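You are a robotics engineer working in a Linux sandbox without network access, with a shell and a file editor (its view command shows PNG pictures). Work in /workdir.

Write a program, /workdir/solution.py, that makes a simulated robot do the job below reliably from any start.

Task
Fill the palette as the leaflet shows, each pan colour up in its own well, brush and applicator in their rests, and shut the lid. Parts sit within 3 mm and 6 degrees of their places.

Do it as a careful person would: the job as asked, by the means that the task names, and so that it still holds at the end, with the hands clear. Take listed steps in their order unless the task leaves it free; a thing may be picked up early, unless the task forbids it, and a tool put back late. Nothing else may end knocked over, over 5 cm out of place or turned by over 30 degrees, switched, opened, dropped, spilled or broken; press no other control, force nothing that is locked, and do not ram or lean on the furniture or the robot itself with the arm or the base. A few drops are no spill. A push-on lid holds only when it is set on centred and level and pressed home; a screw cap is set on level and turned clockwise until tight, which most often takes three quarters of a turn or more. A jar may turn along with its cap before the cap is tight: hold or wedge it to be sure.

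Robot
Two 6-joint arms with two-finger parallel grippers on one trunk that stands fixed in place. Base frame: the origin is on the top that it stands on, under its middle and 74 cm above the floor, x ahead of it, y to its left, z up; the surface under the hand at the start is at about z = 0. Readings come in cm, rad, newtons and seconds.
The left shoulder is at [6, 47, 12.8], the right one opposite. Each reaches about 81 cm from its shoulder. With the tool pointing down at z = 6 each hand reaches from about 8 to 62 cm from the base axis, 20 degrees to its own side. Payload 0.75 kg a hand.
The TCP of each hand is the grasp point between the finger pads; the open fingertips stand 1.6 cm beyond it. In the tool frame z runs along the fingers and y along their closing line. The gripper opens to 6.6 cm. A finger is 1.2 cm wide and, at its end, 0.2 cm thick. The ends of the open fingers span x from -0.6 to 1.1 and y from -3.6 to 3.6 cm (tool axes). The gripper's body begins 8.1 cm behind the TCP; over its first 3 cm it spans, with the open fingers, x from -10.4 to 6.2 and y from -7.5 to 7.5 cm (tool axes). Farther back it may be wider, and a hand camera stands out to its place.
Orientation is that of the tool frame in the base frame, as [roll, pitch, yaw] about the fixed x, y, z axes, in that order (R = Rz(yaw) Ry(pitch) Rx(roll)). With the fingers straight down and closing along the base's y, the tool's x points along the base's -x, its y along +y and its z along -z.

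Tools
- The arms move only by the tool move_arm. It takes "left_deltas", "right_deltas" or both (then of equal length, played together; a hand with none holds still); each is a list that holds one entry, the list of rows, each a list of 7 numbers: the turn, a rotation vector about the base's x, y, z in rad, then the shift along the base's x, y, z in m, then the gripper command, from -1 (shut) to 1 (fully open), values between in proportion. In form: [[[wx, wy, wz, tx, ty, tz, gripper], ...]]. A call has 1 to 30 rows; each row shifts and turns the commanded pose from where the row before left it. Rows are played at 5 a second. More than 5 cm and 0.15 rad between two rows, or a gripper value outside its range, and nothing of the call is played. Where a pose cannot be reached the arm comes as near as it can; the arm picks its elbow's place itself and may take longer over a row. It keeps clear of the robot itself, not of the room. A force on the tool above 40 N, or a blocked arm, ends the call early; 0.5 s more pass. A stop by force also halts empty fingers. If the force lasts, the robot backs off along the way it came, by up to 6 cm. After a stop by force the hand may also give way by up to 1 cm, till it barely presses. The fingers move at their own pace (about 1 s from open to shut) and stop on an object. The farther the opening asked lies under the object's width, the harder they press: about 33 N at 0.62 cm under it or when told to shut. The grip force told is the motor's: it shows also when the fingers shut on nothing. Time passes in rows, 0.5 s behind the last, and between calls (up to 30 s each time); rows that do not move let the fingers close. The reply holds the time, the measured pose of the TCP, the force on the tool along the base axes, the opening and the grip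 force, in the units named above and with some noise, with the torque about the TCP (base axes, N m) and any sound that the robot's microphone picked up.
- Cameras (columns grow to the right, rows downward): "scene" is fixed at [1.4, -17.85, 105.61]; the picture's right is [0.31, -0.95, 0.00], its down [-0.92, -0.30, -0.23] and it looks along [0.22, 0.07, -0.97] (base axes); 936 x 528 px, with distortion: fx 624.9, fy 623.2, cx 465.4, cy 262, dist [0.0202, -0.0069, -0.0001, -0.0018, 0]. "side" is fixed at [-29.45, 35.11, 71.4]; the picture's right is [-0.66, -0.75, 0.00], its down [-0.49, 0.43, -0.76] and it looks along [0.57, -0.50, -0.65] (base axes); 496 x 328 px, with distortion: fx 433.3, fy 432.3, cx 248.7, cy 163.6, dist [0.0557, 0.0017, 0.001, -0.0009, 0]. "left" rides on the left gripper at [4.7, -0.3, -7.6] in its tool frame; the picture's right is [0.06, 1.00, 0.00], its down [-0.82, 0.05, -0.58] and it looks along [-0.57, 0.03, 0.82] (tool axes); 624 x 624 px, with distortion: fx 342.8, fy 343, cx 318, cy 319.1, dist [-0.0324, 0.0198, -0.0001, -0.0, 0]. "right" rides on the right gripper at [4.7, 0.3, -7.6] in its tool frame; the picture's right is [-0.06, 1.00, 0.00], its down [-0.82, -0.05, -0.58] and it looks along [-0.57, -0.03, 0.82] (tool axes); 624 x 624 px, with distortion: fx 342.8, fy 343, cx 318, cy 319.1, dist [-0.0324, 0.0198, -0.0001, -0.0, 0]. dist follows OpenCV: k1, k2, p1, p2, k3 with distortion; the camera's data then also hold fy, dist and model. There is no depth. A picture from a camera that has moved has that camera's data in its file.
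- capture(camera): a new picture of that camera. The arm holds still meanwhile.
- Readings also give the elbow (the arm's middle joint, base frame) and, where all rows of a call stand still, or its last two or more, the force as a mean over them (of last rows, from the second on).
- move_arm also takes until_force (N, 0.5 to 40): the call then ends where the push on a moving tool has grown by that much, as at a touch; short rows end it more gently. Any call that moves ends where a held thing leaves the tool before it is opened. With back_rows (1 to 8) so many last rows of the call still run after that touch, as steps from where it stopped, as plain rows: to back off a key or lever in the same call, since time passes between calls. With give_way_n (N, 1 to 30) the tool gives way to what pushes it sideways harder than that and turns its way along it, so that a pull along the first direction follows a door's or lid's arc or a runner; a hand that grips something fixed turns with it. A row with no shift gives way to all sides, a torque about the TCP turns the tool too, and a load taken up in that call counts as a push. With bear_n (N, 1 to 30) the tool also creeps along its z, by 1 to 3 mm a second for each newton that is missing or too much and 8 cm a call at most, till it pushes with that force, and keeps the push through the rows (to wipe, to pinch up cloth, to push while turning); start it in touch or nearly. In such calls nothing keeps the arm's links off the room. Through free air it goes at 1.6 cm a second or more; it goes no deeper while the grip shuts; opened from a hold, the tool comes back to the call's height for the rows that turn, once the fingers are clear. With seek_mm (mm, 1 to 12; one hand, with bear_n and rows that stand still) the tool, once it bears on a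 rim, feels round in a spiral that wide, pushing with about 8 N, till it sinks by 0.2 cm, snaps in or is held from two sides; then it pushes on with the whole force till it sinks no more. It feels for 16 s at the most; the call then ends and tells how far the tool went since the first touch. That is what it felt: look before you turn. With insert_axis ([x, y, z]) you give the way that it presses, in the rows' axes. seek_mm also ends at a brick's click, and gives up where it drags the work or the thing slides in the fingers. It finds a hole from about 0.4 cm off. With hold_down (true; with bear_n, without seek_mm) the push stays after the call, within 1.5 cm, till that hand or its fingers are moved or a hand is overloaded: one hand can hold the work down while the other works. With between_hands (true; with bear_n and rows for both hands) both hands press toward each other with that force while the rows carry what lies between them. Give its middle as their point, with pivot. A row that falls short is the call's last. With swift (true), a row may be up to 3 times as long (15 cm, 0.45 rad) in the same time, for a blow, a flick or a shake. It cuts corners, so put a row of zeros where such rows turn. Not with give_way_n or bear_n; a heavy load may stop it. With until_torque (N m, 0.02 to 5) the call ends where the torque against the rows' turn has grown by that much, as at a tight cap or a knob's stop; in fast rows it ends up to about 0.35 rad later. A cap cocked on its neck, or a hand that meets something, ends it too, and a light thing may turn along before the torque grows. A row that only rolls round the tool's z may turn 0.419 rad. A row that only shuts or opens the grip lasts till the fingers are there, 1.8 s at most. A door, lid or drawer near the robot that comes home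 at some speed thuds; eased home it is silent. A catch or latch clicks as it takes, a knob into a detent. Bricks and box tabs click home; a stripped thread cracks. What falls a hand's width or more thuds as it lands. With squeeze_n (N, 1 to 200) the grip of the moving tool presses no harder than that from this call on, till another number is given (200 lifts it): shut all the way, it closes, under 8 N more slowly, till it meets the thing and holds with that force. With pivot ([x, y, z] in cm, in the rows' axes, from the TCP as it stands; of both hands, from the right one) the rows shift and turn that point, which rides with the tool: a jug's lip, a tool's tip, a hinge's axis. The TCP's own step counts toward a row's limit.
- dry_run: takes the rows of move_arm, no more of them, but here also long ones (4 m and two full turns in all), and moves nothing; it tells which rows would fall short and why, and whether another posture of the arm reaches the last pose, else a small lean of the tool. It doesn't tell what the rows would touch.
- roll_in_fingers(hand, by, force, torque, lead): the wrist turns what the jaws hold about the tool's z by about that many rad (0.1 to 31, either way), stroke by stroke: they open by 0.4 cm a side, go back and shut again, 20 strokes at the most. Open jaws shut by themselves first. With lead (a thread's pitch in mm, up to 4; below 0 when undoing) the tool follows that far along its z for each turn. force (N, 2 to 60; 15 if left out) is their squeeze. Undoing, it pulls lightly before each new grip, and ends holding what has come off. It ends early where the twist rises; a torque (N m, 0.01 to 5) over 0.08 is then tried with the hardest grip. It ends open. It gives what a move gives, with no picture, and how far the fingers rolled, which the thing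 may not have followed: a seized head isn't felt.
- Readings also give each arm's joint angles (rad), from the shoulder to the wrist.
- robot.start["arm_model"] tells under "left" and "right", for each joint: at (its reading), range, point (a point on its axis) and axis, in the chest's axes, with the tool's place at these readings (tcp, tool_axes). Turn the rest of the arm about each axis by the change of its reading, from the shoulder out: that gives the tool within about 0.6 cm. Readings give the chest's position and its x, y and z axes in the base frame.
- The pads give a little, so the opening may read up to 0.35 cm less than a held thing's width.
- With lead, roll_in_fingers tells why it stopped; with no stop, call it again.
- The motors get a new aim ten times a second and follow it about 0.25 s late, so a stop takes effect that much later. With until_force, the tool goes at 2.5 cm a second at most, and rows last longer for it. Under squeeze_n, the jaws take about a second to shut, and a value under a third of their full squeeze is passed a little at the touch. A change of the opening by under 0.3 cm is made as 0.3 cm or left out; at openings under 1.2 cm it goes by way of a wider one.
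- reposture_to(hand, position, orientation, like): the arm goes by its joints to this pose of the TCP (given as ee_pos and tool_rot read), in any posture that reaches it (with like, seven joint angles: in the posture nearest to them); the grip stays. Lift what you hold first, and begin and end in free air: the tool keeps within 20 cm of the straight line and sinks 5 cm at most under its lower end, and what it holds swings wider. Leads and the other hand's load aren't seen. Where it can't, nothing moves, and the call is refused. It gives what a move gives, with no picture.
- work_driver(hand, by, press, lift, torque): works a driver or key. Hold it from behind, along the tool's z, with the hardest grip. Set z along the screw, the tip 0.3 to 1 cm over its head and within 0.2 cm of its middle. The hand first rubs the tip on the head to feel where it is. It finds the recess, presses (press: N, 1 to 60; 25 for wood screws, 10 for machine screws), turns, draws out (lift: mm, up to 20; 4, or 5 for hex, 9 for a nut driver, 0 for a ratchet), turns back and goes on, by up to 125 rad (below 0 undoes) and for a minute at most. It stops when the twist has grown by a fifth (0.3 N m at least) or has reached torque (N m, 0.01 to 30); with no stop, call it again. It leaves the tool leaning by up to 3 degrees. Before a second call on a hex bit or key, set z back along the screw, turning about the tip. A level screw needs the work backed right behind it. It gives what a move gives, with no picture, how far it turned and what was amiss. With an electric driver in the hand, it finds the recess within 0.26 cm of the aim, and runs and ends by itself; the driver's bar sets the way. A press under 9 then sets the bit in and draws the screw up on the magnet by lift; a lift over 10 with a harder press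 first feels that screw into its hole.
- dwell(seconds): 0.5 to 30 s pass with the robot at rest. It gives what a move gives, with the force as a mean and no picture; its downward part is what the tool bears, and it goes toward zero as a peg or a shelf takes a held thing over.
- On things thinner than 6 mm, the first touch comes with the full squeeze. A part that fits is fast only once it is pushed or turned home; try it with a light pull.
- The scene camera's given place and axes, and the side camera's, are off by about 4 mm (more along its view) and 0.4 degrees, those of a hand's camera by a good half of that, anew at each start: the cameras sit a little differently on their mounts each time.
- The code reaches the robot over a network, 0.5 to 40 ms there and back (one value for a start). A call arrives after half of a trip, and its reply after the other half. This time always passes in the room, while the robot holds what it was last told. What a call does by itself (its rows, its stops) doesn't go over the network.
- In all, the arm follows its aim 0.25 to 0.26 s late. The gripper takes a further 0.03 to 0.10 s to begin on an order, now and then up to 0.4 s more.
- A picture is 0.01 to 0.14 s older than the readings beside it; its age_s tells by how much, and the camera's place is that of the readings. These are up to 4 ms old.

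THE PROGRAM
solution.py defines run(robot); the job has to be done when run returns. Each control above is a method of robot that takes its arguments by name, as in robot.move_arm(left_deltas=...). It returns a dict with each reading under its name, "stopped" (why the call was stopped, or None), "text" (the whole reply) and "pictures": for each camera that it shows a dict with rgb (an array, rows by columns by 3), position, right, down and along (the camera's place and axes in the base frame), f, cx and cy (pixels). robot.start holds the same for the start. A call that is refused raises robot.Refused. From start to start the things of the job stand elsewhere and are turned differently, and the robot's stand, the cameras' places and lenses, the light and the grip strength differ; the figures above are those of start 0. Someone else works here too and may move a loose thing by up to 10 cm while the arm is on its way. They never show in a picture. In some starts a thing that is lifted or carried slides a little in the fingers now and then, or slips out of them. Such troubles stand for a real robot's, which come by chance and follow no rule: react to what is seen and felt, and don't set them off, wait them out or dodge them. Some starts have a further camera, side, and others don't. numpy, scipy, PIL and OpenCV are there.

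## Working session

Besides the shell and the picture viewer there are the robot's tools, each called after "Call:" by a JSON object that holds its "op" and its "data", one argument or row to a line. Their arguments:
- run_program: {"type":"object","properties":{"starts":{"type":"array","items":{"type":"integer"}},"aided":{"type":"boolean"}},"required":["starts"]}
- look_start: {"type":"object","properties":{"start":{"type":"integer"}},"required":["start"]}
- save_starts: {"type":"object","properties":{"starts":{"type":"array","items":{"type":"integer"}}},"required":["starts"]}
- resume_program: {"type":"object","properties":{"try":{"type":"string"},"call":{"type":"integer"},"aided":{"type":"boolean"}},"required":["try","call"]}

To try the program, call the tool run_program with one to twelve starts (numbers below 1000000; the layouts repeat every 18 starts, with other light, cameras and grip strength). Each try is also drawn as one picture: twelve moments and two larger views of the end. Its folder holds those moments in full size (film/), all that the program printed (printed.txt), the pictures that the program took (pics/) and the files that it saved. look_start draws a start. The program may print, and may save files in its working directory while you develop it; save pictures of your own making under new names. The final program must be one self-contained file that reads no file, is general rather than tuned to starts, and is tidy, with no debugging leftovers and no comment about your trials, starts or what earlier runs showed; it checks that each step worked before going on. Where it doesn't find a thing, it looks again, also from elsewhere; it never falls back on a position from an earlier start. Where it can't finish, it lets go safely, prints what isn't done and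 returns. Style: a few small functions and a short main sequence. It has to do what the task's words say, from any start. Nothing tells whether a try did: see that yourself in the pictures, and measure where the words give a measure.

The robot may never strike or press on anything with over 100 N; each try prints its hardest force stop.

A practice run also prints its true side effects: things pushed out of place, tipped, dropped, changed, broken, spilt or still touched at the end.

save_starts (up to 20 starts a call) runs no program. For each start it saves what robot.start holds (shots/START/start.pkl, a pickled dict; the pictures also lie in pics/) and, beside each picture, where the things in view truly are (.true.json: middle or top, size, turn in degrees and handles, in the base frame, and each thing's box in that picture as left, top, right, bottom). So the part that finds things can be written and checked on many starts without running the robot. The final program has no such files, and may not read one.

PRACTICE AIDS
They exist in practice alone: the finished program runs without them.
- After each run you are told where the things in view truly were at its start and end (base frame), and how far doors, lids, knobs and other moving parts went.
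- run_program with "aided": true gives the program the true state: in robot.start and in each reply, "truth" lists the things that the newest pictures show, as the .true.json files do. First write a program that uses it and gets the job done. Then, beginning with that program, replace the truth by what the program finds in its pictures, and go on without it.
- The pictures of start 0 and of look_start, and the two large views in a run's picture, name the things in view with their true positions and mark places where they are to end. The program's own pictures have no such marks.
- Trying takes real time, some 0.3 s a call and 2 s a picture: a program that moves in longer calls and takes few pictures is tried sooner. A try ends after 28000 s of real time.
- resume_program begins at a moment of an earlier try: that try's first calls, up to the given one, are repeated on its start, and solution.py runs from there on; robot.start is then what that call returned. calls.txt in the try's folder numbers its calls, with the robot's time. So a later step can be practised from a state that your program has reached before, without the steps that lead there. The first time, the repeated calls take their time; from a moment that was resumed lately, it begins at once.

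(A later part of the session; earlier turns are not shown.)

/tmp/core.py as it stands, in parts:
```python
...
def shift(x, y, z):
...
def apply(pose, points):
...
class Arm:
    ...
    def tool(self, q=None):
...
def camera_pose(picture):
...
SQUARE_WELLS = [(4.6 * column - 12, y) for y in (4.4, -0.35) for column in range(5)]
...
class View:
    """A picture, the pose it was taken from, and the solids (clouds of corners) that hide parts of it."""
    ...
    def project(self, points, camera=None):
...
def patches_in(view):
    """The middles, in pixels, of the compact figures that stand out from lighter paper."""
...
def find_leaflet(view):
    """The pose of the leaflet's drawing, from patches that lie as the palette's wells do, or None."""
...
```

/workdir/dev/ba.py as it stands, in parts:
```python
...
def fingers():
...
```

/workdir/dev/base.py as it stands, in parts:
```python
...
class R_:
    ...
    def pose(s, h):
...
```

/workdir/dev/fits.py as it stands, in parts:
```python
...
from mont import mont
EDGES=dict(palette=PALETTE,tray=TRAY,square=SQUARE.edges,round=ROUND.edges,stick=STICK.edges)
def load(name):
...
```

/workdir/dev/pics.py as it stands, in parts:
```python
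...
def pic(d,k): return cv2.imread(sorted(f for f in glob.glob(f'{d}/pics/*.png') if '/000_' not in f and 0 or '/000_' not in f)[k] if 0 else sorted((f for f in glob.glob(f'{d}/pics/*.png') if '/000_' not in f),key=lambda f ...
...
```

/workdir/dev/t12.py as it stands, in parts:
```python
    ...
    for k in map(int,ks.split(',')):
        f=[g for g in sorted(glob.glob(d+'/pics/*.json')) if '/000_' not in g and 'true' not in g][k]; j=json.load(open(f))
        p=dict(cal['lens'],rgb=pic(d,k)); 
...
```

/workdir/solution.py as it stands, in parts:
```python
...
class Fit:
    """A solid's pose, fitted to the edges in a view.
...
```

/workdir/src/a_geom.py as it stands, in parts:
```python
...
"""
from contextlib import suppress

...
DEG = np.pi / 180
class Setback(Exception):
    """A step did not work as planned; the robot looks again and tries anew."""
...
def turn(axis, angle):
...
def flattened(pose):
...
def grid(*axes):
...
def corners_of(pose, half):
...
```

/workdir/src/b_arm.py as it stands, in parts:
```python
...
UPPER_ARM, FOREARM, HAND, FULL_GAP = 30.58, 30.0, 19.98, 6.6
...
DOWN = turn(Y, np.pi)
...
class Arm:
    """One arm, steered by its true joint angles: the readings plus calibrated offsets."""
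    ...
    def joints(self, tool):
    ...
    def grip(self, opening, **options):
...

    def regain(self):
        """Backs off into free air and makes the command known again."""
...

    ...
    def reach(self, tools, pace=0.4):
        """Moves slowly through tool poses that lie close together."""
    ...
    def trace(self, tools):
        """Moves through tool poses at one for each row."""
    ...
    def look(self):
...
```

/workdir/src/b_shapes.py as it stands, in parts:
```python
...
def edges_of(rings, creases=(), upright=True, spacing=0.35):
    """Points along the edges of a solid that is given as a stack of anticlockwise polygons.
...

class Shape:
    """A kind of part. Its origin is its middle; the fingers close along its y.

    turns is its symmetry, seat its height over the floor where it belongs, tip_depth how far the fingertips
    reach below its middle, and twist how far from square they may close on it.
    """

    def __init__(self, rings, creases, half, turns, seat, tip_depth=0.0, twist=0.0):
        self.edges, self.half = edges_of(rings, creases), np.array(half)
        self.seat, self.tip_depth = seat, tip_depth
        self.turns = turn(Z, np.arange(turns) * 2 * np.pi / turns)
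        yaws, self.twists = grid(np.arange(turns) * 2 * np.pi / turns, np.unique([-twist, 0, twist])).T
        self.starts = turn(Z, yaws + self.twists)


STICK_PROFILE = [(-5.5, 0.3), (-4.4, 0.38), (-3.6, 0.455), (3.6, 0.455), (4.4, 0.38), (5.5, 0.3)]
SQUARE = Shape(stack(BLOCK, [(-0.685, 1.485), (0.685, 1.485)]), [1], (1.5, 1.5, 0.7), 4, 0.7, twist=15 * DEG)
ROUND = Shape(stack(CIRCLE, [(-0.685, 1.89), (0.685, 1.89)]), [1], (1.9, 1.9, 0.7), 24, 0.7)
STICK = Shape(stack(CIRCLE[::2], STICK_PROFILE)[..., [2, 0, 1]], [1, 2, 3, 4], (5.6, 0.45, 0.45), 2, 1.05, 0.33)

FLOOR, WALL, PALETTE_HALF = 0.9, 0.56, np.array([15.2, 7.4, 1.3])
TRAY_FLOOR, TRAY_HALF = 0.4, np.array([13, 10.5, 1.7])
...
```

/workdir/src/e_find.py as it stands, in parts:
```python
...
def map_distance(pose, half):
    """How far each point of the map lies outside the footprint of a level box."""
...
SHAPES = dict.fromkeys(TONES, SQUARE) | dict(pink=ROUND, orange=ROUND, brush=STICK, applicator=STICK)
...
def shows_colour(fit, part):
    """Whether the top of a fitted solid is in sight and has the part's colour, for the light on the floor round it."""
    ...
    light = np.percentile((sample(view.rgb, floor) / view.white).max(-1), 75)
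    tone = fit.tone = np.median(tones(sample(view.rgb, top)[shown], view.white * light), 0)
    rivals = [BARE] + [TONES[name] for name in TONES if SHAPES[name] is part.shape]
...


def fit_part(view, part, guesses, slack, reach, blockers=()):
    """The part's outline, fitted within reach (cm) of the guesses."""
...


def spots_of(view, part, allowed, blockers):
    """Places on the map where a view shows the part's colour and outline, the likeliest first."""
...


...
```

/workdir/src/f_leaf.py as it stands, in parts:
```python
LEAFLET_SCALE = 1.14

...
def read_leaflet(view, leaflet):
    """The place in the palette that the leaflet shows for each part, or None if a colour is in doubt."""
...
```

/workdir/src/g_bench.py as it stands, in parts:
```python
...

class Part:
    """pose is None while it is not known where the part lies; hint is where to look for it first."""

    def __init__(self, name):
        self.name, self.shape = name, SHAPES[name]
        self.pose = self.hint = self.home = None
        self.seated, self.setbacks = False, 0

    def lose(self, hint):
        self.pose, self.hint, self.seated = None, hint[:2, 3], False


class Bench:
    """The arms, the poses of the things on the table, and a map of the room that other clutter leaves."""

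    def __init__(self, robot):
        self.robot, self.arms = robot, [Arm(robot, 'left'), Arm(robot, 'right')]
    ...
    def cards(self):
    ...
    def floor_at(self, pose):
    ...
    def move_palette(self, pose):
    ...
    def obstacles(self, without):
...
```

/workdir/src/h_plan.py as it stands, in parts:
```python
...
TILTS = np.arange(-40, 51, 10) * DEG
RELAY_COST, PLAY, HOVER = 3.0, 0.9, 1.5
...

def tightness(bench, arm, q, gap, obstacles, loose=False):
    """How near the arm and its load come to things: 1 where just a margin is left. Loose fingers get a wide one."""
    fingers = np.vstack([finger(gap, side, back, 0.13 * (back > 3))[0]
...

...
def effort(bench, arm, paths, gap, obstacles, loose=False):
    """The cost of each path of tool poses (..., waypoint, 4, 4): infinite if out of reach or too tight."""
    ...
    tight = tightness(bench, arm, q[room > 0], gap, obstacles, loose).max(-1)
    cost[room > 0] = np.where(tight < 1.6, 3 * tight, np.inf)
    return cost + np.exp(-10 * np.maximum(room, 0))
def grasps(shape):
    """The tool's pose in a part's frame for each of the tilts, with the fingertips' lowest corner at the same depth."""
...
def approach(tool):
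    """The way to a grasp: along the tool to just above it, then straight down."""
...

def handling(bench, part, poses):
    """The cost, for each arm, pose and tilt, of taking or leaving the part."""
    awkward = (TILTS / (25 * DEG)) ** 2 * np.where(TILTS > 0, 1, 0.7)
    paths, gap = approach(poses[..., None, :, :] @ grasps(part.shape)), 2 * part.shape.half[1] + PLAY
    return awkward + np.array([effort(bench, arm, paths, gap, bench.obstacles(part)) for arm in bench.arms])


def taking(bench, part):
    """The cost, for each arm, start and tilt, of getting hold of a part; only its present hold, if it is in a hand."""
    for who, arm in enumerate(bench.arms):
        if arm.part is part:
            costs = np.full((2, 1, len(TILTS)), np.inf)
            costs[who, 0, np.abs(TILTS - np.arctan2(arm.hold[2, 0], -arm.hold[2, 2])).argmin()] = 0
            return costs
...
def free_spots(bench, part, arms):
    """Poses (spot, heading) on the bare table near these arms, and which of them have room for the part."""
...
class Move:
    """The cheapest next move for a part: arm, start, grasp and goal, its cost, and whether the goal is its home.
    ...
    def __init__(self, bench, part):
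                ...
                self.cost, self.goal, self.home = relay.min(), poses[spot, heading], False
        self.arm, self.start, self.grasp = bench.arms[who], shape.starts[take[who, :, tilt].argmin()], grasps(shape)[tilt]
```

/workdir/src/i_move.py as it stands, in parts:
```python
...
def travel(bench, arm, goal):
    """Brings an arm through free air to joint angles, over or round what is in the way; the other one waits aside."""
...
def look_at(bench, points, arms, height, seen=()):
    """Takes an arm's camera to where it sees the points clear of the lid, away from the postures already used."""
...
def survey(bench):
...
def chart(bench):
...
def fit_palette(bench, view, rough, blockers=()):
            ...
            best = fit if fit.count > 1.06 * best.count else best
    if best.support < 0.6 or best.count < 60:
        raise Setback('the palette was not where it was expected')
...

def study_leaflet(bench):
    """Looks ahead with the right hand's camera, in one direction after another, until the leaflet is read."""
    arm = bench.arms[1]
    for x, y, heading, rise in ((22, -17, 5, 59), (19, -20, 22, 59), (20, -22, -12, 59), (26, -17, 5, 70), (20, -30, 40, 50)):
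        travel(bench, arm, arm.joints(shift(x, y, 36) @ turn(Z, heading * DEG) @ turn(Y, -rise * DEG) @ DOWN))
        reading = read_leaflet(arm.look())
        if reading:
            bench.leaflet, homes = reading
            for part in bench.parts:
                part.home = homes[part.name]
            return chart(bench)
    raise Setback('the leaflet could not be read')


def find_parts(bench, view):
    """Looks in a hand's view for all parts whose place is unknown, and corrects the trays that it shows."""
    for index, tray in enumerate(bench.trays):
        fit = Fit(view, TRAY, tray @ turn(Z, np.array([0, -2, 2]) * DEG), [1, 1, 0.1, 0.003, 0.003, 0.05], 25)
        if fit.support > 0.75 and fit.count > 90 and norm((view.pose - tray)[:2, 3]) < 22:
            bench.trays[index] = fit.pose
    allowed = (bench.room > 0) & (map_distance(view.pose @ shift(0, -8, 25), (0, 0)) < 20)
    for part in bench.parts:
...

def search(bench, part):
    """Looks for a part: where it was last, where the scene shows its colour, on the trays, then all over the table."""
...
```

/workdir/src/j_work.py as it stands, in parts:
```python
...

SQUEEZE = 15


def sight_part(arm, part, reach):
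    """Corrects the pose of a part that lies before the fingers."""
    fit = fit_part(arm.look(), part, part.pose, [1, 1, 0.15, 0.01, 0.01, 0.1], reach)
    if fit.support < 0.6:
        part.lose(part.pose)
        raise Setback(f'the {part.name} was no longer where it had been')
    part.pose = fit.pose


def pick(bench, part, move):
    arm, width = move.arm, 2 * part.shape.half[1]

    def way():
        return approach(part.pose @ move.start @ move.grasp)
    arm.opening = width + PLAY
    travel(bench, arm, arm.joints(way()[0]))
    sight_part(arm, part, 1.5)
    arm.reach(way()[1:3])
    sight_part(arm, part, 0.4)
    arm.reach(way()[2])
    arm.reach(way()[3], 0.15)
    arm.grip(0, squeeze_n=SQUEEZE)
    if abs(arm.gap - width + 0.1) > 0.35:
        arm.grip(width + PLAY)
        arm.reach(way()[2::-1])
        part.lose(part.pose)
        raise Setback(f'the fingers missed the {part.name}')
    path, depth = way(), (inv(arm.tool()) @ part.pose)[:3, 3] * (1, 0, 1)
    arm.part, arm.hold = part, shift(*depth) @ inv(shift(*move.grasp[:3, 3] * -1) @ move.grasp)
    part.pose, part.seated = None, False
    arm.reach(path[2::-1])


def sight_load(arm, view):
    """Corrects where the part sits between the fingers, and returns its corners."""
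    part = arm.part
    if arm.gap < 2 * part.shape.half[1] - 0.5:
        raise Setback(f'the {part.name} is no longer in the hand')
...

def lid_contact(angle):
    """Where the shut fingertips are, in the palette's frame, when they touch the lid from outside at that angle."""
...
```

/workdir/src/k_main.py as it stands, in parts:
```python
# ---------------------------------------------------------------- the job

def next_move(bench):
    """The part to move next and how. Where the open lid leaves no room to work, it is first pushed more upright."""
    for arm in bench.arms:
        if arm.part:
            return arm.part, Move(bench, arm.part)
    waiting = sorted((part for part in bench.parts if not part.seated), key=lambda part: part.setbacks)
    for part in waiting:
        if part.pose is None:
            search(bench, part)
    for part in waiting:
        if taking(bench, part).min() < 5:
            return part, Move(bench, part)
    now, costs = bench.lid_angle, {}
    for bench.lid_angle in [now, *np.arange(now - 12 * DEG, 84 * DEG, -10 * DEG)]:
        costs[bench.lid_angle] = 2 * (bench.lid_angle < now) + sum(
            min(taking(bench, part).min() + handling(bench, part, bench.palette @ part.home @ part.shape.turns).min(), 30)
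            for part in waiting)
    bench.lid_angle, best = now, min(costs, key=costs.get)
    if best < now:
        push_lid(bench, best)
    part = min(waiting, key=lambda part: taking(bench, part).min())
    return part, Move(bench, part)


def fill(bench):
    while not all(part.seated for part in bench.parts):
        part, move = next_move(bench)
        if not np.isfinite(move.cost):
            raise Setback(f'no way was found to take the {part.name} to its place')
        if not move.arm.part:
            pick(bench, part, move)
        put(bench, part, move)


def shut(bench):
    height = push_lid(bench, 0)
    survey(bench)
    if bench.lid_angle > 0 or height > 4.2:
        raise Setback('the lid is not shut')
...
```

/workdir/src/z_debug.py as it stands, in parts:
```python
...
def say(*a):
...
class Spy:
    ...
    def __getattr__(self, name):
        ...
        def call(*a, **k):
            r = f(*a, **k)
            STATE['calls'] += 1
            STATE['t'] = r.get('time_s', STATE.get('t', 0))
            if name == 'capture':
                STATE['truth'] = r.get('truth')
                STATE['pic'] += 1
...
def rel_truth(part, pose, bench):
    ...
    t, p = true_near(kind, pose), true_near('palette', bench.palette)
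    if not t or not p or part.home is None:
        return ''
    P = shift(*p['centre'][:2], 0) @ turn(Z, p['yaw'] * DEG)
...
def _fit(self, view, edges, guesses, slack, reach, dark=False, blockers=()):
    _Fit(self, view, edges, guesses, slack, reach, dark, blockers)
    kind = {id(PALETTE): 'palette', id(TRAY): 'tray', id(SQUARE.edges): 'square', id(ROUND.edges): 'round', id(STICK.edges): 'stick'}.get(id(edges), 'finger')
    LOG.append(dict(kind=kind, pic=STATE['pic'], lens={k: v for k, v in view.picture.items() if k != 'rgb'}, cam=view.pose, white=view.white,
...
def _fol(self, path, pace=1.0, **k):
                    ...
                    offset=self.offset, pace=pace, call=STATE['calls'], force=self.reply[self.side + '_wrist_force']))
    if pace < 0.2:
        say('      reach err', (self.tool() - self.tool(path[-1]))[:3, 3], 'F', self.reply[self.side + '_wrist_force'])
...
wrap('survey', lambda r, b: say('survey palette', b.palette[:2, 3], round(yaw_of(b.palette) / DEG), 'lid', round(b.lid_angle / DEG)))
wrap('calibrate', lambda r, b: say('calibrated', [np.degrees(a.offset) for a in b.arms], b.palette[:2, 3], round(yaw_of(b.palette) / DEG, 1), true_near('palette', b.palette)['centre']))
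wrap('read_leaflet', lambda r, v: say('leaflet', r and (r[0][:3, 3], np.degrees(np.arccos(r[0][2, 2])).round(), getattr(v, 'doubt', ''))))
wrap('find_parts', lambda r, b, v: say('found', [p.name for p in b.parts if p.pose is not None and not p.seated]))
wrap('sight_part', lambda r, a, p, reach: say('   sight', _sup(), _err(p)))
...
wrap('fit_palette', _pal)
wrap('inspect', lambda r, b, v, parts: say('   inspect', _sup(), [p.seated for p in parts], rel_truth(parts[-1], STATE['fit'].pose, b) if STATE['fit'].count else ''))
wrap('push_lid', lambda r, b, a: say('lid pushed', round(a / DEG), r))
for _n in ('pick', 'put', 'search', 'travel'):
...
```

```bash
cd /workdir; cat > dev/t14.py <<'E'
from fits import *
import json,core
for run in ('019_start4','018_start0','018_start2'):
    d,L=load(run); J=[g for g in sorted(glob.glob(d+'/pics/*.json')) if '/000_' not in g and 'true' not in g]
    V=[View(dict(json.load(open(J[k])),rgb=pic(d,k)),camera_pose(json.load(open(J[k])))) for k in (0,7)]
    # calibrated hand pose: correct by the last palette view
    r=[r for r in L if r['kind']=='palette' and r['pic']==6][0]; 
    class A(Arm):
        def __init__(s,side): s.side=side; s.base=shift(6,47 if side=='left' else -47,12.8)
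    m=[m for m in L if m['kind']=='move' and m['side']=='right' and m['offset'].any()][0]
    told=inv(A('right').tool(m['q']-m['offset']))@V[1].pose; V[1].pose=A('right').tool(m['q'])@told
    q=patches_in(V[0])
    for s in (1.1,1.14,1.18,1.22):
        core.LEAFLET_SCALE=s; P=find_leaflet(V[1]); w=V[0].project(apply(P,np.c_[np.array(SQUARE_WELLS)*s,np.zeros(10)]))[5:]
        e=w[:,None]-q; e=e[np.arange(5),norm(e,axis=-1).argmin(1)]
        print(run,s,P[:3,3],np.median(e,0))
E
dev/pd t14.py
```

```text
019_start4 1.1 [ 56.67 -13.33  16.42] [  6.09 -24.13]
019_start4 1.14 [ 58.26 -13.18  15.72] [  1.42 -13.31]
019_start4 1.18 [ 59.84 -13.03  15.01] [-3.21 -2.57]
019_start4 1.22 [ 61.42 -12.88  14.3 ] [-7.83  8.16]
018_start0 1.1 [ 55.98 -12.69  17.43] [-10.04   8.74]
018_start0 1.14 [ 57.55 -12.52  16.76] [-9.24  2.28]
018_start0 1.18 [ 59.11 -12.36  16.08] [-8.53 -4.06]
018_start0 1.22 [ 60.68 -12.19  15.41] [ -7.69 -10.27]
018_start2 1.1 [57.53 -8.73 17.03] [ -2.12 -11.58]
018_start2 1.14 [59.15 -8.41 16.34] [3.31 0.98]
018_start2 1.18 [60.76 -8.1  15.66] [-2.36 -9.25]
018_start2 1.22 [62.38 -7.78 14.97] [3.05 3.28]
```

```bash
cd /workdir; sed -i 's/LEAFLET_SCALE = 1.14/LEAFLET_SCALE = 1.17/' src/f_leaf.py; python - <<'E'
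def sub(p,a,b):
    s=open(p).read(); assert s.count(a)==1,(p,a,s.count(a)); open(p,'w').write(s.replace(a,b))
def between(p,a,b,new):
    s=open(p).read(); i=s.index(a); j=s.index(b,i) if b else len(s); open(p,'w').write(s[:i]+new+s[j:])

# shapes
between('src/b_shapes.py','class Shape:','STICK_PROFILE','''class Shape:
    """A kind of part. Its origin is its middle; the fingers close along its y.

    turns is its symmetry, seat its height over the floor where it belongs, tip_depth how far the fingertips
    reach below its middle, and twist how far from square they may close on it. Walls round it leave
    the edges above rim in sight.
    """

    def __init__(self, rings, creases, half, turns, seat, rim, tip_depth=0.0, twist=0.0):
        self.edges, self.half = edges_of(rings, creases), np.array(half)
        self.upper_edges = self.edges[self.edges[:, 0, 2] > rim]
        self.seat, self.tip_depth, self.width = seat, tip_depth, 2 * half[1]
        self.turns = turn(Z, np.arange(turns) * 2 * np.pi / turns)
        yaws, self.twists = grid(np.arange(turns) * 2 * np.pi / turns, np.unique([-twist, 0, twist])).T
        self.starts = turn(Z, yaws + self.twists)


''')
sub('src/b_shapes.py','4, 0.7, twist','4, 0.7, 0.2, twist'); sub('src/b_shapes.py','24, 0.7)','24, 0.7, 0.2)'); sub('src/b_shapes.py','2, 1.05, 0.33)','2, 1.05, -1, 0.33)')

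# finding
sub('src/e_find.py','tone = fit.tone = np','tone = np')
between('src/e_find.py','def fit_part','def spots_of','''def fit_near(view, edges, guesses, slack, reach):
    """Edges fitted within reach (cm) of the guesses."""
    distance = norm(np.reshape(guesses, (-1, 4, 4))[0, :3, 3] - view.pose[:3, 3])
    return Fit(view, edges, guesses, slack, int(reach * view.picture['f'] / distance) + 2)


def fit_lying(view, part, guesses, reach):
    """A part fitted near the guesses: flat on its floor or, if it is askew, at any slant; then it is set level."""
    if not part.askew:
        return fit_near(view, part.shape.edges, guesses, [1, 1, 0.12, 0.01, 0.01, 0.15], reach)
    slants = [np.eye(4), *turn(X, [-0.3, 0.3]), *turn(Y, [-0.3, 0.3])]
    fit = fit_near(view, part.shape.upper_edges, np.reshape(guesses, (-1, 1, 4, 4)) @ slants,
                   [1, 1, 0.3, 0.1, 0.1, 0.15], reach + 0.4)
    if fit.count:
        fit.pose = shift(0, 0, fit.pose[2, 3]) @ flattened(fit.pose)
    return fit


''')

# bench
between('src/g_bench.py','class Part:','class Bench','''class Part:
    """pose is None while it is not known where the part lies; hint is where to look for it first.

    A part is askew when it may lean on something. Its home is given in the palette's frame.
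    """

    def __init__(self, name):
        self.name, self.shape = name, SHAPES[name]
        self.pose = self.hint = self.home = None
        self.seated, self.askew, self.setbacks = False, False, 0

    def lose(self, hint):
        self.pose, self.hint, self.seated = None, hint[:2, 3], False


''')

# planning
sub('src/h_plan.py','gap, obstacles, loose=False):\n    """The cost of each','gap, obstacles, loose=False, limit=1.6):\n    """The cost of each')
sub('src/h_plan.py','np.where(tight < 1.6,','np.where(tight < limit,')
between('src/h_plan.py','def handling','def taking','''def handling(bench, part, poses):
    """The cost, for each arm, pose and tilt, of taking or leaving the part; after setbacks, tighter ways count too."""
    awkward = (TILTS / (25 * DEG)) ** 2 * np.where(TILTS > 0, 1, 0.7)
    paths, limit = approach(poses[..., None, :, :] @ grasps(part.shape)), 1.6 * min(1 + part.setbacks, 4)
    return awkward + np.array([effort(bench, arm, paths, part.shape.width + PLAY, bench.obstacles(part), limit=limit)
                               for arm in bench.arms])


def tilt_of(hold):
    return np.arctan2(hold[2, 0], -hold[2, 2])


''')
sub('src/h_plan.py','np.arctan2(arm.hold[2, 0], -arm.hold[2, 2])).argmin()','tilt_of(arm.hold)).argmin()')
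sub('src/h_plan.py','''        self.arm, self.start, self.grasp = bench.arms[who], shape.starts[take[who, :, tilt].argmin()], grasps(shape)[tilt]
''','''        self.arm, self.start = bench.arms[who], shape.starts[take[who, :, tilt].argmin()]
        self.tilt, self.grasp = TILTS[tilt], grasps(shape)[tilt]
''')

# moving and looking
sub('src/i_move.py','best.count < 60','best.count < 40')
between('src/i_move.py','def study_leaflet','def find_parts','''def study_leaflet(bench):
    """Looks ahead with the right hand's camera, from one place after another, until the leaflet is read."""
    arm = bench.arms[1]
    for x, y, z, heading, rise in ((27, -17, 42, 3, 45), (22, -17, 36, 5, 55), (25, -22, 42, 20, 45),
                                   (25, -24, 42, -8, 45), (22, -30, 38, 35, 50)):
        travel(bench, arm, arm.joints(shift(x, y, z) @ turn(Z, heading * DEG) @ turn(Y, -rise * DEG) @ DOWN))
        view = arm.look()
        leaflet = find_leaflet(view)
        homes = leaflet is not None and read_leaflet(view, leaflet)
        if homes:
            bench.leaflet = leaflet
            for part in bench.parts:
                part.home = homes[part.name]
            return chart(bench)
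    raise Setback('the leaflet could not be read')


''')
between('src/i_move.py','    allowed = (bench.room > 0) & (map_distance(view.pose','def search','''    near = (bench.room > 0) & (map_distance(view.pose @ shift(0, -8, 25), (0, 0)) < 20)
    untaken = near.copy()
    for part in bench.parts:
        if part.pose is not None:
            untaken &= map_distance(part.pose, part.shape.half) > 0.3
    for part in bench.parts:
        if part.pose is None and all(arm.part is not part for arm in bench.arms):
            part.pose = find_part(bench, view, part, untaken if part.hint is None else near)


def find_part(bench, view, part, allowed):
    """The part's pose in a view, or None. One that has been disturbed may also lie askew."""
    yaws = {SQUARE: np.arange(0, 90, 10), ROUND: np.zeros(1), STICK: np.arange(-6, 7, 3)}[part.shape] * DEG
    for spot in spots_of(view, part, allowed, [corners_of(*card) for card in bench.cards()]):
        floor = bench.floor_at(spot)
        cradled = part.shape is STICK and floor == TRAY_FLOOR and (
            part.hint is None or any(norm((spot - cradle)[:2, 3]) < 1.2 for cradle in bench.cradles))
        guesses = spot @ shift(0, 0, floor + (part.shape.seat if cradled else part.shape.half[2])) @ turn(Z, yaws)
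        for part.askew in [True] if floor > FLOOR else [False] + [True] * (part.hint is not None):
            fit = fit_lying(view, part, guesses, 1.0)
            if fit.support > 0.75 and shows_colour(fit, part):
                bench.cradles += [fit.pose] if cradled and part.hint is None else []
                return fit.pose


''')

# handling
between('src/j_work.py','SQUEEZE = 15','def lid_contact','''SQUEEZE = 15


def sight_part(arm, part, reach):
    """Corrects the pose of a part that lies before the fingers."""
    fit = fit_lying(arm.look(), part, part.pose, reach)
    if fit.support < 0.6:
        part.lose(part.pose)
        raise Setback(f'the {part.name} was no longer where it had been')
    part.pose = fit.pose


def pick(bench, part, move):
    arm, width = move.arm, part.shape.width

    def way():
        return approach(part.pose @ move.start @ move.grasp)
    arm.opening = width + PLAY
    travel(bench, arm, arm.joints(way()[0]))
    sight_part(arm, part, 1.5)
    arm.reach(way()[1:3])
    sight_part(arm, part, 0.4)
    arm.reach(way()[2])
    arm.reach(way()[3], 0.15)
    if (arm.tool() - way()[3])[2, 3] < 0.7:
        arm.grip(0, squeeze_n=SQUEEZE)
    if not arm.holds(part):
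        arm.grip(width + PLAY)
        arm.reach(way()[2::-1])
        part.lose(part.pose)
        raise Setback(f'the fingers missed the {part.name}')
    path, depth = way(), (inv(arm.tool()) @ part.pose)[:3, 3] * (1, 0, 1)
    arm.part, arm.hold = part, shift(*depth) @ turn(Y, move.tilt - np.pi)
    part.pose, part.seated = None, False
    arm.reach(path[2::-1])


def sight_load(arm, view):
    """Corrects where the part sits between the fingers, where it may have slid or tipped, and returns its corners."""
    part, bare = arm.part, View(view.picture, view.pose)
    if not arm.holds(part):
        raise Setback(f'the {part.name} is no longer in the hand')

    def fit_from(change):
        return fit_near(bare, part.shape.edges, arm.tool() @ arm.hold @ change, [0.3, 0.03, 0.15, 0.005, 0.1, 0.005], 0.6)
    best = fit_from(np.eye(4))
    for change in (shift(0, 0, -0.45), *turn(Y, np.array([-12, 12, -24, 24]) * DEG)):
        if best.support < 0.85:
            fit = fit_from(change)
            best = fit if fit.support > best.support + 0.1 else best
    if best.support > 0.55:
        arm.hold = inv(arm.tool()) @ best.pose
    return corners_of(arm.tool() @ arm.hold, part.shape.half + 0.15)


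def stirring(radius, phase):
    """A part's way into its place, in that place's frame: lightly pressed, it circles on the rim until it drops in."""
    rows = np.arange(-3, 30)
    angles, radii = phase + np.maximum(rows, 0) * np.pi / 6, radius * np.interp(rows, [-4, -2, 24, 27], [0, 1, 1, 0])
    return shift(radii * np.cos(angles), radii * np.sin(angles), np.interp(rows, [-4, -2, 0, 24, 29], [HOVER, 0.9, 0, 0, -0.3]))


def insert(bench, part, move):
    """Works the held part down into its place, in wider circles as long as it stays too high."""
    arm = move.arm
    for attempt, radius in enumerate(np.array([0.55, 0.65, 0.8]) - 0.2 * (part.shape is STICK)):
        arm.reach(approach(bench.palette @ move.goal @ inv(arm.hold))[2 if attempt else 1:3])
        view = arm.look()
        bench.move_palette(fit_palette(bench, view, False, [sight_load(arm, view)]))
        place, phase = bench.palette @ move.goal, (0.25 + attempt / 2 + sum(other.seated for other in bench.parts)) * np.pi
        arm.trace(place @ stirring(radius, phase) @ inv(arm.hold))
        if (arm.tool() @ arm.hold - place)[2, 3] < 0.15:
            return


def put(bench, part, move):
    """Leaves the held part at the move's goal, unless it turns out to be held at another tilt than was planned for."""
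    arm = move.arm

    def way():
        return approach((bench.palette @ move.goal if move.home else move.goal) @ inv(arm.hold))
    travel(bench, arm, arm.joints(way()[0]))
    view = arm.look()
    load = sight_load(arm, view)
    if abs(np.clip(tilt_of(arm.hold), TILTS[0], TILTS[-1]) - move.tilt) > 8 * DEG:
        return
    if move.home:
        bench.move_palette(fit_palette(bench, view, True, [load]))
        insert(bench, part, move)
    else:
        arm.reach(way()[1:3])
        arm.reach(shift(0, 0, -0.15) @ way()[3], 0.1)
    arm.reach(arm.tool())
    retreat = approach(arm.tool())
    part.pose, part.askew, arm.part = way()[3] @ arm.hold, move.home, None
    arm.grip(part.shape.width + PLAY)
    arm.reach(retreat[2], 0.2)
    if move.home:
        check_seat(bench, arm.look(), part)
    arm.reach(retreat[1::-1])
    if move.home and not part.seated:
        raise Setback(f'the {part.name} does not sit in its place')


def check_seat(bench, view, part):
    """Decides from close by whether a part has gone in: one that is left on a wall stands off its place."""
    with suppress(Setback):
        place = inv(bench.palette) @ part.pose
        bench.move_palette(fit_palette(bench, view, False, [corners_of(part.pose, part.shape.half + 0.3)]))
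        part.pose = bench.palette @ place
    fit = fit_near(view, part.shape.upper_edges, part.pose, [0.3, 0.3, 0.05, 0.01, 0.01, 0.05], 0.8)
    if fit.support < 0.35:
        return part.lose(part.pose)
    off = np.abs((inv(part.pose) @ fit.pose)[:2, 3]) / (1 + 0.2 * part.setbacks)
    part.seated = bool(all(off < ((0.45, 0.25) if part.shape is STICK else (0.2, 0.28))))
    part.pose = part.pose if part.seated else shift(0, 0, 0.25) @ fit.pose


def check_filling(bench):
    """Looks from above whether every part still shows in its place; one that doesn't in two views is lost."""
    missing, seen = list(bench.parts), []
    while missing and len(seen) < 3:
        arm, view = look_at(bench, np.array([part.pose[:3, 3] for part in missing]), bench.arms, 20, seen)
        seen.append(arm.tool())
        bench.move_palette(fit_palette(bench, view, True))
        fits = [fit_near(view, part.shape.upper_edges, part.pose, [0.1, 0.1, 0.02, 0.01, 0.01, 0.03], 0.15) for part in missing]
        missing = [part for part, fit in zip(missing, fits) if fit.support < 0.5 or not shows_colour(fit, part)]
    for part in missing:
        part.lose(part.pose)
        part.setbacks += 1
    if missing:
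        raise Setback(f'no longer in place: {[part.name for part in missing]}')


''')
sub('src/j_work.py',"one that doesn't in two views","one that doesn't in three views")
sub('src/b_arm.py','''    def regain(self):''','''    def holds(self, part):
        return self.opening == 0 and abs(self.gap - part.shape.width + 0.1) < 0.35

    def regain(self):''')

open('src/k_main.py','w').write('''# ---------------------------------------------------------------- the job

@contextmanager
def working_on(part):
    try:
        yield
    except Setback:
        part.setbacks += 1
        raise


def make_room(bench, waiting):
    """Pushes the open lid more upright where that gives the hands better room for the waiting parts."""
    now, costs = bench.lid_angle, {}
    for bench.lid_angle in [now, *np.arange(now - 12 * DEG, 84 * DEG, -10 * DEG)]:
        costs[bench.lid_angle] = 2 * (bench.lid_angle < now) + sum(
            min(taking(bench, part).min() + handling(bench, part, bench.palette @ part.home @ part.shape.turns).min(), 30)
            for part in waiting)
    bench.lid_angle, best = now, min(costs, key=costs.get)
    if best < now:
        push_lid(bench, best)


def next_part(bench):
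    """The part to move next: one in a hand, one astray on the palette, or one that is easy to take.

    A part that has given much more trouble than others waits for them.
    """
    for arm in bench.arms:
        if arm.part:
            return arm.part
    waiting = [part for part in bench.parts if not part.seated]
    waiting = [part for part in waiting if part.setbacks < 4 + min(other.setbacks for other in waiting)]
    for part in waiting:
        if part.pose is None:
            with working_on(part):
                search(bench, part)
    for part in sorted(waiting, key=lambda part: bench.floor_at(part.pose) < FLOOR):
        if bench.floor_at(part.pose) > FLOOR or taking(bench, part).min() < 5:
            return part
    make_room(bench, waiting)
    return min(waiting, key=lambda part: taking(bench, part).min())


def fill(bench):
    for _ in range(60):
        if all(part.seated for part in bench.parts):
            return check_filling(bench)
        part = next_part(bench)
        with working_on(part):
            move = Move(bench, part)
            if not np.isfinite(move.cost):
                raise Setback(f'no way was found to take the {part.name} to its place')
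            if not move.arm.part:
                pick(bench, part, move)
            put(bench, part, move)
    raise Setback('the parts have been moved too often')


def shut(bench):
    height = push_lid(bench, 0)
    survey(bench)
    if bench.lid_angle > 0 or height > 4.2:
        raise Setback('the lid is not shut')


def recover(bench):
    """Frees an arm that was stopped, notes where a part was dropped, and looks at the table anew."""
    for arm in bench.arms:
        last = arm.tool()
        if arm.command is None:
            arm.regain()
        if arm.part and not arm.holds(arm.part):
            arm.part.lose(last)
            arm.part = None
    survey(bench)


def let_go(bench):
    """Leaves what a hand still holds on a free spot of the table, and takes the arms aside."""
    recover(bench)
    for arm in bench.arms:
        if arm.part:
            poses, free = free_spots(bench, arm.part, [arm])
            ways = approach(poses[free] @ inv(arm.hold))
            way = ways[effort(bench, arm, ways, FULL_GAP, bench.obstacles(arm.part)).argmin()]
            travel(bench, arm, arm.joints(way[0]))
            arm.reach(way[1:])
            arm.grip(FULL_GAP)
            arm.part = None
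            arm.reach(way[2::-1])
    survey(bench)


def run(robot):
    bench = Bench(robot)
    steps = [calibrate, study_leaflet, fill, shut]
    for _ in range(25):
        try:
            recover(bench)
            while steps:
                steps[0](bench)
                steps.pop(0)
            return
        except (Setback, robot.Refused) as trouble:
            print(trouble)
    with suppress(Setback, robot.Refused):
        let_go(bench)
    print('Not done:', ', '.join([f'placing the {part.name}' for part in bench.parts if not part.seated] + ['shutting the lid']))
''')
sub('src/a_geom.py','import suppress','import contextmanager, suppress')

# debug
p='src/z_debug.py'
sub(p,"id(STICK.edges): 'stick'}","id(STICK.edges): 'stick', id(SQUARE.upper_edges): 'square_up', id(ROUND.upper_edges): 'round_up', id(STICK.upper_edges): 'stick_up'}")
between(p,"wrap('read_leaflet'","wrap('find_parts'","""wrap('find_leaflet', lambda r, v: say('leaflet', r is not None and (r[:3, 3], np.degrees(np.arccos(r[2, 2])).round())))
""")
between(p,"wrap('inspect'","wrap('push_lid'","""wrap('check_seat', lambda r, b, v, p: say('   SEAT', p.name, _sup(), p.seated, rel_truth(p, STATE['fit'].pose, b) if STATE['fit'].count else ''))
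wrap('check_filling', lambda r, b: say('filling ok'))
_trace = Arm.trace
def _tr(self, tools):
    _trace(self, tools); say('      stirred', (self.tool() - tools[-1])[:3, 3] - (0, 0, .3), 'F', self.reply[self.side + '_wrist_force'])
Arm.trace = _tr
""")
sub(p,"            STATE['calls'] += 1\n","            STATE['calls'] += 1\n            if r.get('time_s', 0) > 2400 or STATE['calls'] > 1500:\n                raise RuntimeError('time guard')\n")
sub(p,"    if not t or not p or part.home is None:\n        return ''","    if not t or not p or part.home is None:\n        return f'mine {(inv(bench.palette @ part.home) @ pose)[:3, 3]}'")
sub(p,"true_near('palette', b.palette)['centre']","(true_near('palette', b.palette) or {}).get('centre')")
sub(p,"if pace < 0.2:","if pace < 0.19:")
E
sed -i "s/^EDGES=dict(/EDGES=dict(square_up=SQUARE.upper_edges,round_up=ROUND.upper_edges,stick_up=STICK.upper_edges,/" dev/fits.py
sed -i 's/python -m pyflakes solution.py 2>\/dev\/null | head; //' dev/build
cat > dev/names.py <<'E'
import ast,builtins,sys
t=ast.parse(open('/workdir/solution.py').read()); defined=set(dir(builtins)); used={}
for n in ast.walk(t):
    if isinstance(n,(ast.FunctionDef,ast.ClassDef)): defined.add(n.name)
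    elif isinstance(n,ast.Name): (defined.add(n.id) if not isinstance(n.ctx,ast.Load) else used.setdefault(n.id,n.lineno))
    elif isinstance(n,ast.arg): defined.add(n.arg)
    elif isinstance(n,ast.alias): defined.add(n.asname or n.name)
    elif isinstance(n,ast.ExceptHandler) and n.name: defined.add(n.name)
    elif isinstance(n,ast.Attribute): used.setdefault(n.attr+'.',0)
print('undefined',[k for k in used if k not in defined and k[-1]!='.'],'unused',[k for k in defined-set(dir(builtins)) if k not in used and k+'.' not in used and not k.startswith('_')])
E
dev/build; python dev/names.py
cat > dev/t15.py <<'E'
from data import *
for i,t in enumerate(TILTS):
    g=grasps(SQUARE)[i]; a=inv(shift(*g[:3,3]*-1)@g); print(round(norm(a-turn(Y,t-np.pi)),6),round(tilt_of(a)/DEG),end=' | ')
E
dev/pd t15.py
```

```text
1513 solution.py
undefined [] unused ['map_coordinates']
0.0 -40 | 0.0 -30 | 0.0 -20 | 0.0 -10 | 0.0 0 | 0.0 10 | 0.0 20 | 0.0 30 | 0.0 40 | 0.0 50 | 
```

Call:
{"op": "run_program", "data": {
  "starts": [3,4,5],
  "aided": true
}}

```text
start 3: the program ran to its end; ended at 991 s after 481 calls; force stops 0; side effects: none; picture: runs/022_start3/film.png
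truly, at the start (base frame, cm): cream colour palette middle [26.2, -10.1, 1.2], turned 14.0 degrees; square colour pan middle [37.2, -44.5, 1.1], turned -70.0 degrees; square colour pan middle [30.4, 8.6, 1.1], turned -92.0 degrees; square colour pan middle [20.1, -29.2, 0.7], turned 126.0 degrees; square colour pan middle [30.8, 21.0, 1.1], turned -92.0 degrees; square colour pan middle [39.4, 8.2, 1.1], turned -92.0 degrees; square colour pan middle [30.3, -39.5, 1.1], turned 105.0 degrees; square colour pan middle [38.3, -35.9, 1.1], turned -91.0 degrees; square colour pan middle [39.8, 20.6, 1.1], turned -92.0 degrees; square colour pan middle [30.6, 14.8, 1.1], turned -92.0 degrees; square colour pan middle [40.0, -50.7, 1.1], turned -90.0 degrees; round blusher pan middle [31.0, -50.7, 1.1], turned -90.0 degrees; round blusher pan middle [39.6, 14.4, 1.1], turned -92.0 degrees; lip brush middle [24.1, -44.5, 1.4], turned -90.0 degrees; sponge applicator middle [23.7, 15.0, 1.4], turned -92.0 degrees; palette lid middle [23.4, 1.8, 7.7], turned to 118.7 degrees (shut 0.0, open 120.0)
truly, at the end (base frame, cm): cream colour palette middle [26.2, -7.7, 1.2], turned 15.0 degrees; square colour pan middle [13.4, -6.4, 1.7], turned 104.0 degrees; square colour pan middle [17.9, -5.2, 1.7], turned -165.0 degrees; square colour pan middle [22.3, -4.1, 1.7], turned 15.0 degrees; square colour pan middle [26.8, -2.9, 1.7], turned 105.0 degrees; square colour pan middle [31.2, -1.7, 1.7], turned -76.0 degrees; square colour pan middle [14.7, -11.0, 1.7], turned 15.0 degrees; square colour pan middle [19.1, -9.9, 1.7], turned 15.0 degrees; square colour pan middle [23.6, -8.7, 1.7], turned 105.0 degrees; square colour pan middle [28.0, -7.5, 1.7], turned -75.0 degrees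; square colour pan middle [32.4, -6.4, 1.7], turned -165.0 degrees; round blusher pan middle [36.4, -0.3, 1.7], turned 122.0 degrees; round blusher pan middle [37.7, -5.4, 1.7], turned -18.0 degrees; lip brush middle [20.5, -14.3, 2.0], turned -165.0 degrees; sponge applicator middle [34.3, -10.7, 2.0], turned 14.0 degrees; folded pyjama top middle [32.5, 42.2, 3.1], turned -90.0 degrees
truly, parts that move: palette lid turns from 0 (shut) to 120 (open) degrees: 118.7 at the start, -0 to 120 on the way, -0 at the end
the teal does not sit in its place
the palette was not where it was expected
no way was found to take the gold to its place
no way was found to take the blue to its place
no way was found to take the blue to its place
no free way was found for the left arm

start 4: the program ran to its end; ended at 1196 s after 581 calls; force stops 0; side effects: none; picture: runs/022_start4/film.png
truly, at the start (base frame, cm): cream colour palette middle [35.1, -15.4, 1.2], turned -97.0 degrees; square colour pan middle [44.2, -42.4, 1.1], turned 82.0 degrees; square colour pan middle [31.1, 9.8, 1.1], turned -90.0 degrees; square colour pan middle [42.4, -35.2, 1.1], turned 95.0 degrees; square colour pan middle [31.2, 22.2, 1.1], turned -90.0 degrees; square colour pan middle [40.1, 9.8, 1.1], turned -90.0 degrees; square colour pan middle [36.2, -38.8, 1.1], turned 38.0 degrees; square colour pan middle [30.7, -37.6, 1.1], turned -90.0 degrees; square colour pan middle [40.2, 22.2, 1.1], turned -90.0 degrees; square colour pan middle [31.2, 16.0, 1.1], turned -90.0 degrees; square colour pan middle [39.7, -49.9, 1.1], turned -90.0 degrees; round blusher pan middle [30.7, -50.0, 1.1], turned -90.0 degrees; round blusher pan middle [40.2, 16.0, 1.1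], turned -90.0 degrees; lip brush middle [23.7, -43.8, 1.4], turned -90.0 degrees; sponge applicator middle [24.2, 16.0, 1.4], turned -90.0 degrees; left pan tray middle [33.7, 16.0, 0.9], turned -90.0 degrees
truly, at the end (base frame, cm): cream colour palette middle [34.7, -15.2, 1.2], turned -100.0 degrees; square colour pan middle [41.2, -4.1, 1.7], turned -100.0 degrees; square colour pan middle [40.4, -8.7, 1.7], turned 170.0 degrees; square colour pan middle [39.6, -13.2, 1.7], turned -10.0 degrees; square colour pan middle [38.9, -17.7, 1.7], turned 80.0 degrees; square colour pan middle [38.0, -22.2, 1.7], turned 170.0 degrees; square colour pan middle [36.5, -3.3, 1.7], turned -10.0 degrees; square colour pan middle [35.7, -7.9, 1.7], turned -10.0 degrees; square colour pan middle [35.0, -12.4, 1.7], turned 80.0 degrees; square colour pan middle [34.1, -16.9, 1.7], turned 170.0 degrees; square colour pan middle [33.4, -21.4, 1.7], turned -10.0 degrees; round blusher pan middle [37.2, -27.5, 1.7], turned 34.0 degrees; round blusher pan middle [32.1, -26.6, 1.7], turned -102.0 degrees; lip brush middle [31.1, -7.3, 2.1], turned -100.0 degrees; sponge applicator middle [28.6, -21.3, 2.0], turned 80.0 degrees; folded pyjama top middle [32.5, 42.2, 3.1], turned -90.0 degrees
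truly, parts that move: palette lid turns from 0 (shut) to 120 (open) degrees: 118.4 at the start, -0 to 120 on the way, -0 at the end
row 1 steps farther than a row can; nothing moved
the blue does not sit in its place
row 1 steps farther than a row can; nothing moved
the black does not sit in its place
row 1 steps farther than a row can; nothing moved
the black does not sit in its place
the orange does not sit in its place
the orange does not sit in its place

start 5: the program ran to its end; ended at 751 s after 393 calls; force stops 0; side effects: none; picture: runs/022_start5/film.png
truly, at the start (base frame, cm): cream colour palette middle [27.4, -18.5, 1.2], turned 168.0 degrees; square colour pan middle [31.4, -41.0, 1.1], turned -177.0 degrees; square colour pan middle [31.6, 8.0, 1.1], turned -87.0 degrees; square colour pan middle [45.2, -32.1, 0.7], turned -99.0 degrees; square colour pan middle [30.9, 20.4, 1.1], turned -87.0 degrees; square colour pan middle [40.6, 8.5, 1.1], turned -87.0 degrees; square colour pan middle [42.3, -41.5, 1.1], turned -117.0 degrees; square colour pan middle [36.3, -38.5, 1.1], turned -27.0 degrees; square colour pan middle [39.9, 20.9, 1.1], turned -87.0 degrees; square colour pan middle [31.3, 14.2, 1.1], turned -87.0 degrees; square colour pan middle [41.3, -51.5, 1.1], turned -91.0 degrees; round blusher pan middle [32.3, -51.3, 1.1], turned -91.0 degrees; round blusher pan middle [40.3, 14.7, 1.1], turned -87.0 degrees; lip brush middle [25.4, -45.1, 1.4], turned -91.0 degrees; sponge applicator middle [24.3, 13.8, 1.4], turned -87.0 degrees; left pan tray middle [33.8, 14.4, 0.9], turned -87.0 degrees
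truly, at the end (base frame, cm): cream colour palette middle [27.2, -18.9, 1.2], turned 169.0 degrees; square colour pan middle [38.0, -25.6, 1.7], turned -11.0 degrees; square colour pan middle [33.5, -24.7, 1.7], turned 79.0 degrees; square colour pan middle [29.0, -23.8, 1.7], turned -11.0 degrees; square colour pan middle [24.5, -22.9, 1.7], turned 79.0 degrees; square colour pan middle [20.0, -22.0, 1.7], turned 79.0 degrees; square colour pan middle [39.0, -20.9, 1.7], turned 79.0 degrees; square colour pan middle [34.4, -20.0, 1.7], turned 79.0 degrees; square colour pan middle [30.0, -19.1, 1.7], turned -101.0 degrees; square colour pan middle [25.4, -18.2, 2.0], turned -11.0 degrees; square colour pan middle [20.9, -17.3, 1.7], turned -101.0 degrees; round blusher pan middle [14.8, -21.0, 1.7], turned -26.0 degrees; round blusher pan middle [15.8, -15.8, 1.7], turned 173.0 degrees; lip brush middle [35.0, -15.3, 2.0], turned 169.0 degrees; sponge applicator middle [21.3, -12.6, 2.0], turned -11.0 degrees; folded pyjama top middle [32.5, 42.2, 3.1], turned -90.0 degrees
truly, parts that move: palette lid turns from 0 (shut) to 120 (open) degrees: 118.7 at the start, 1.2 to 120 on the way, 1.2 at the end
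the cream was no longer where it had been
```

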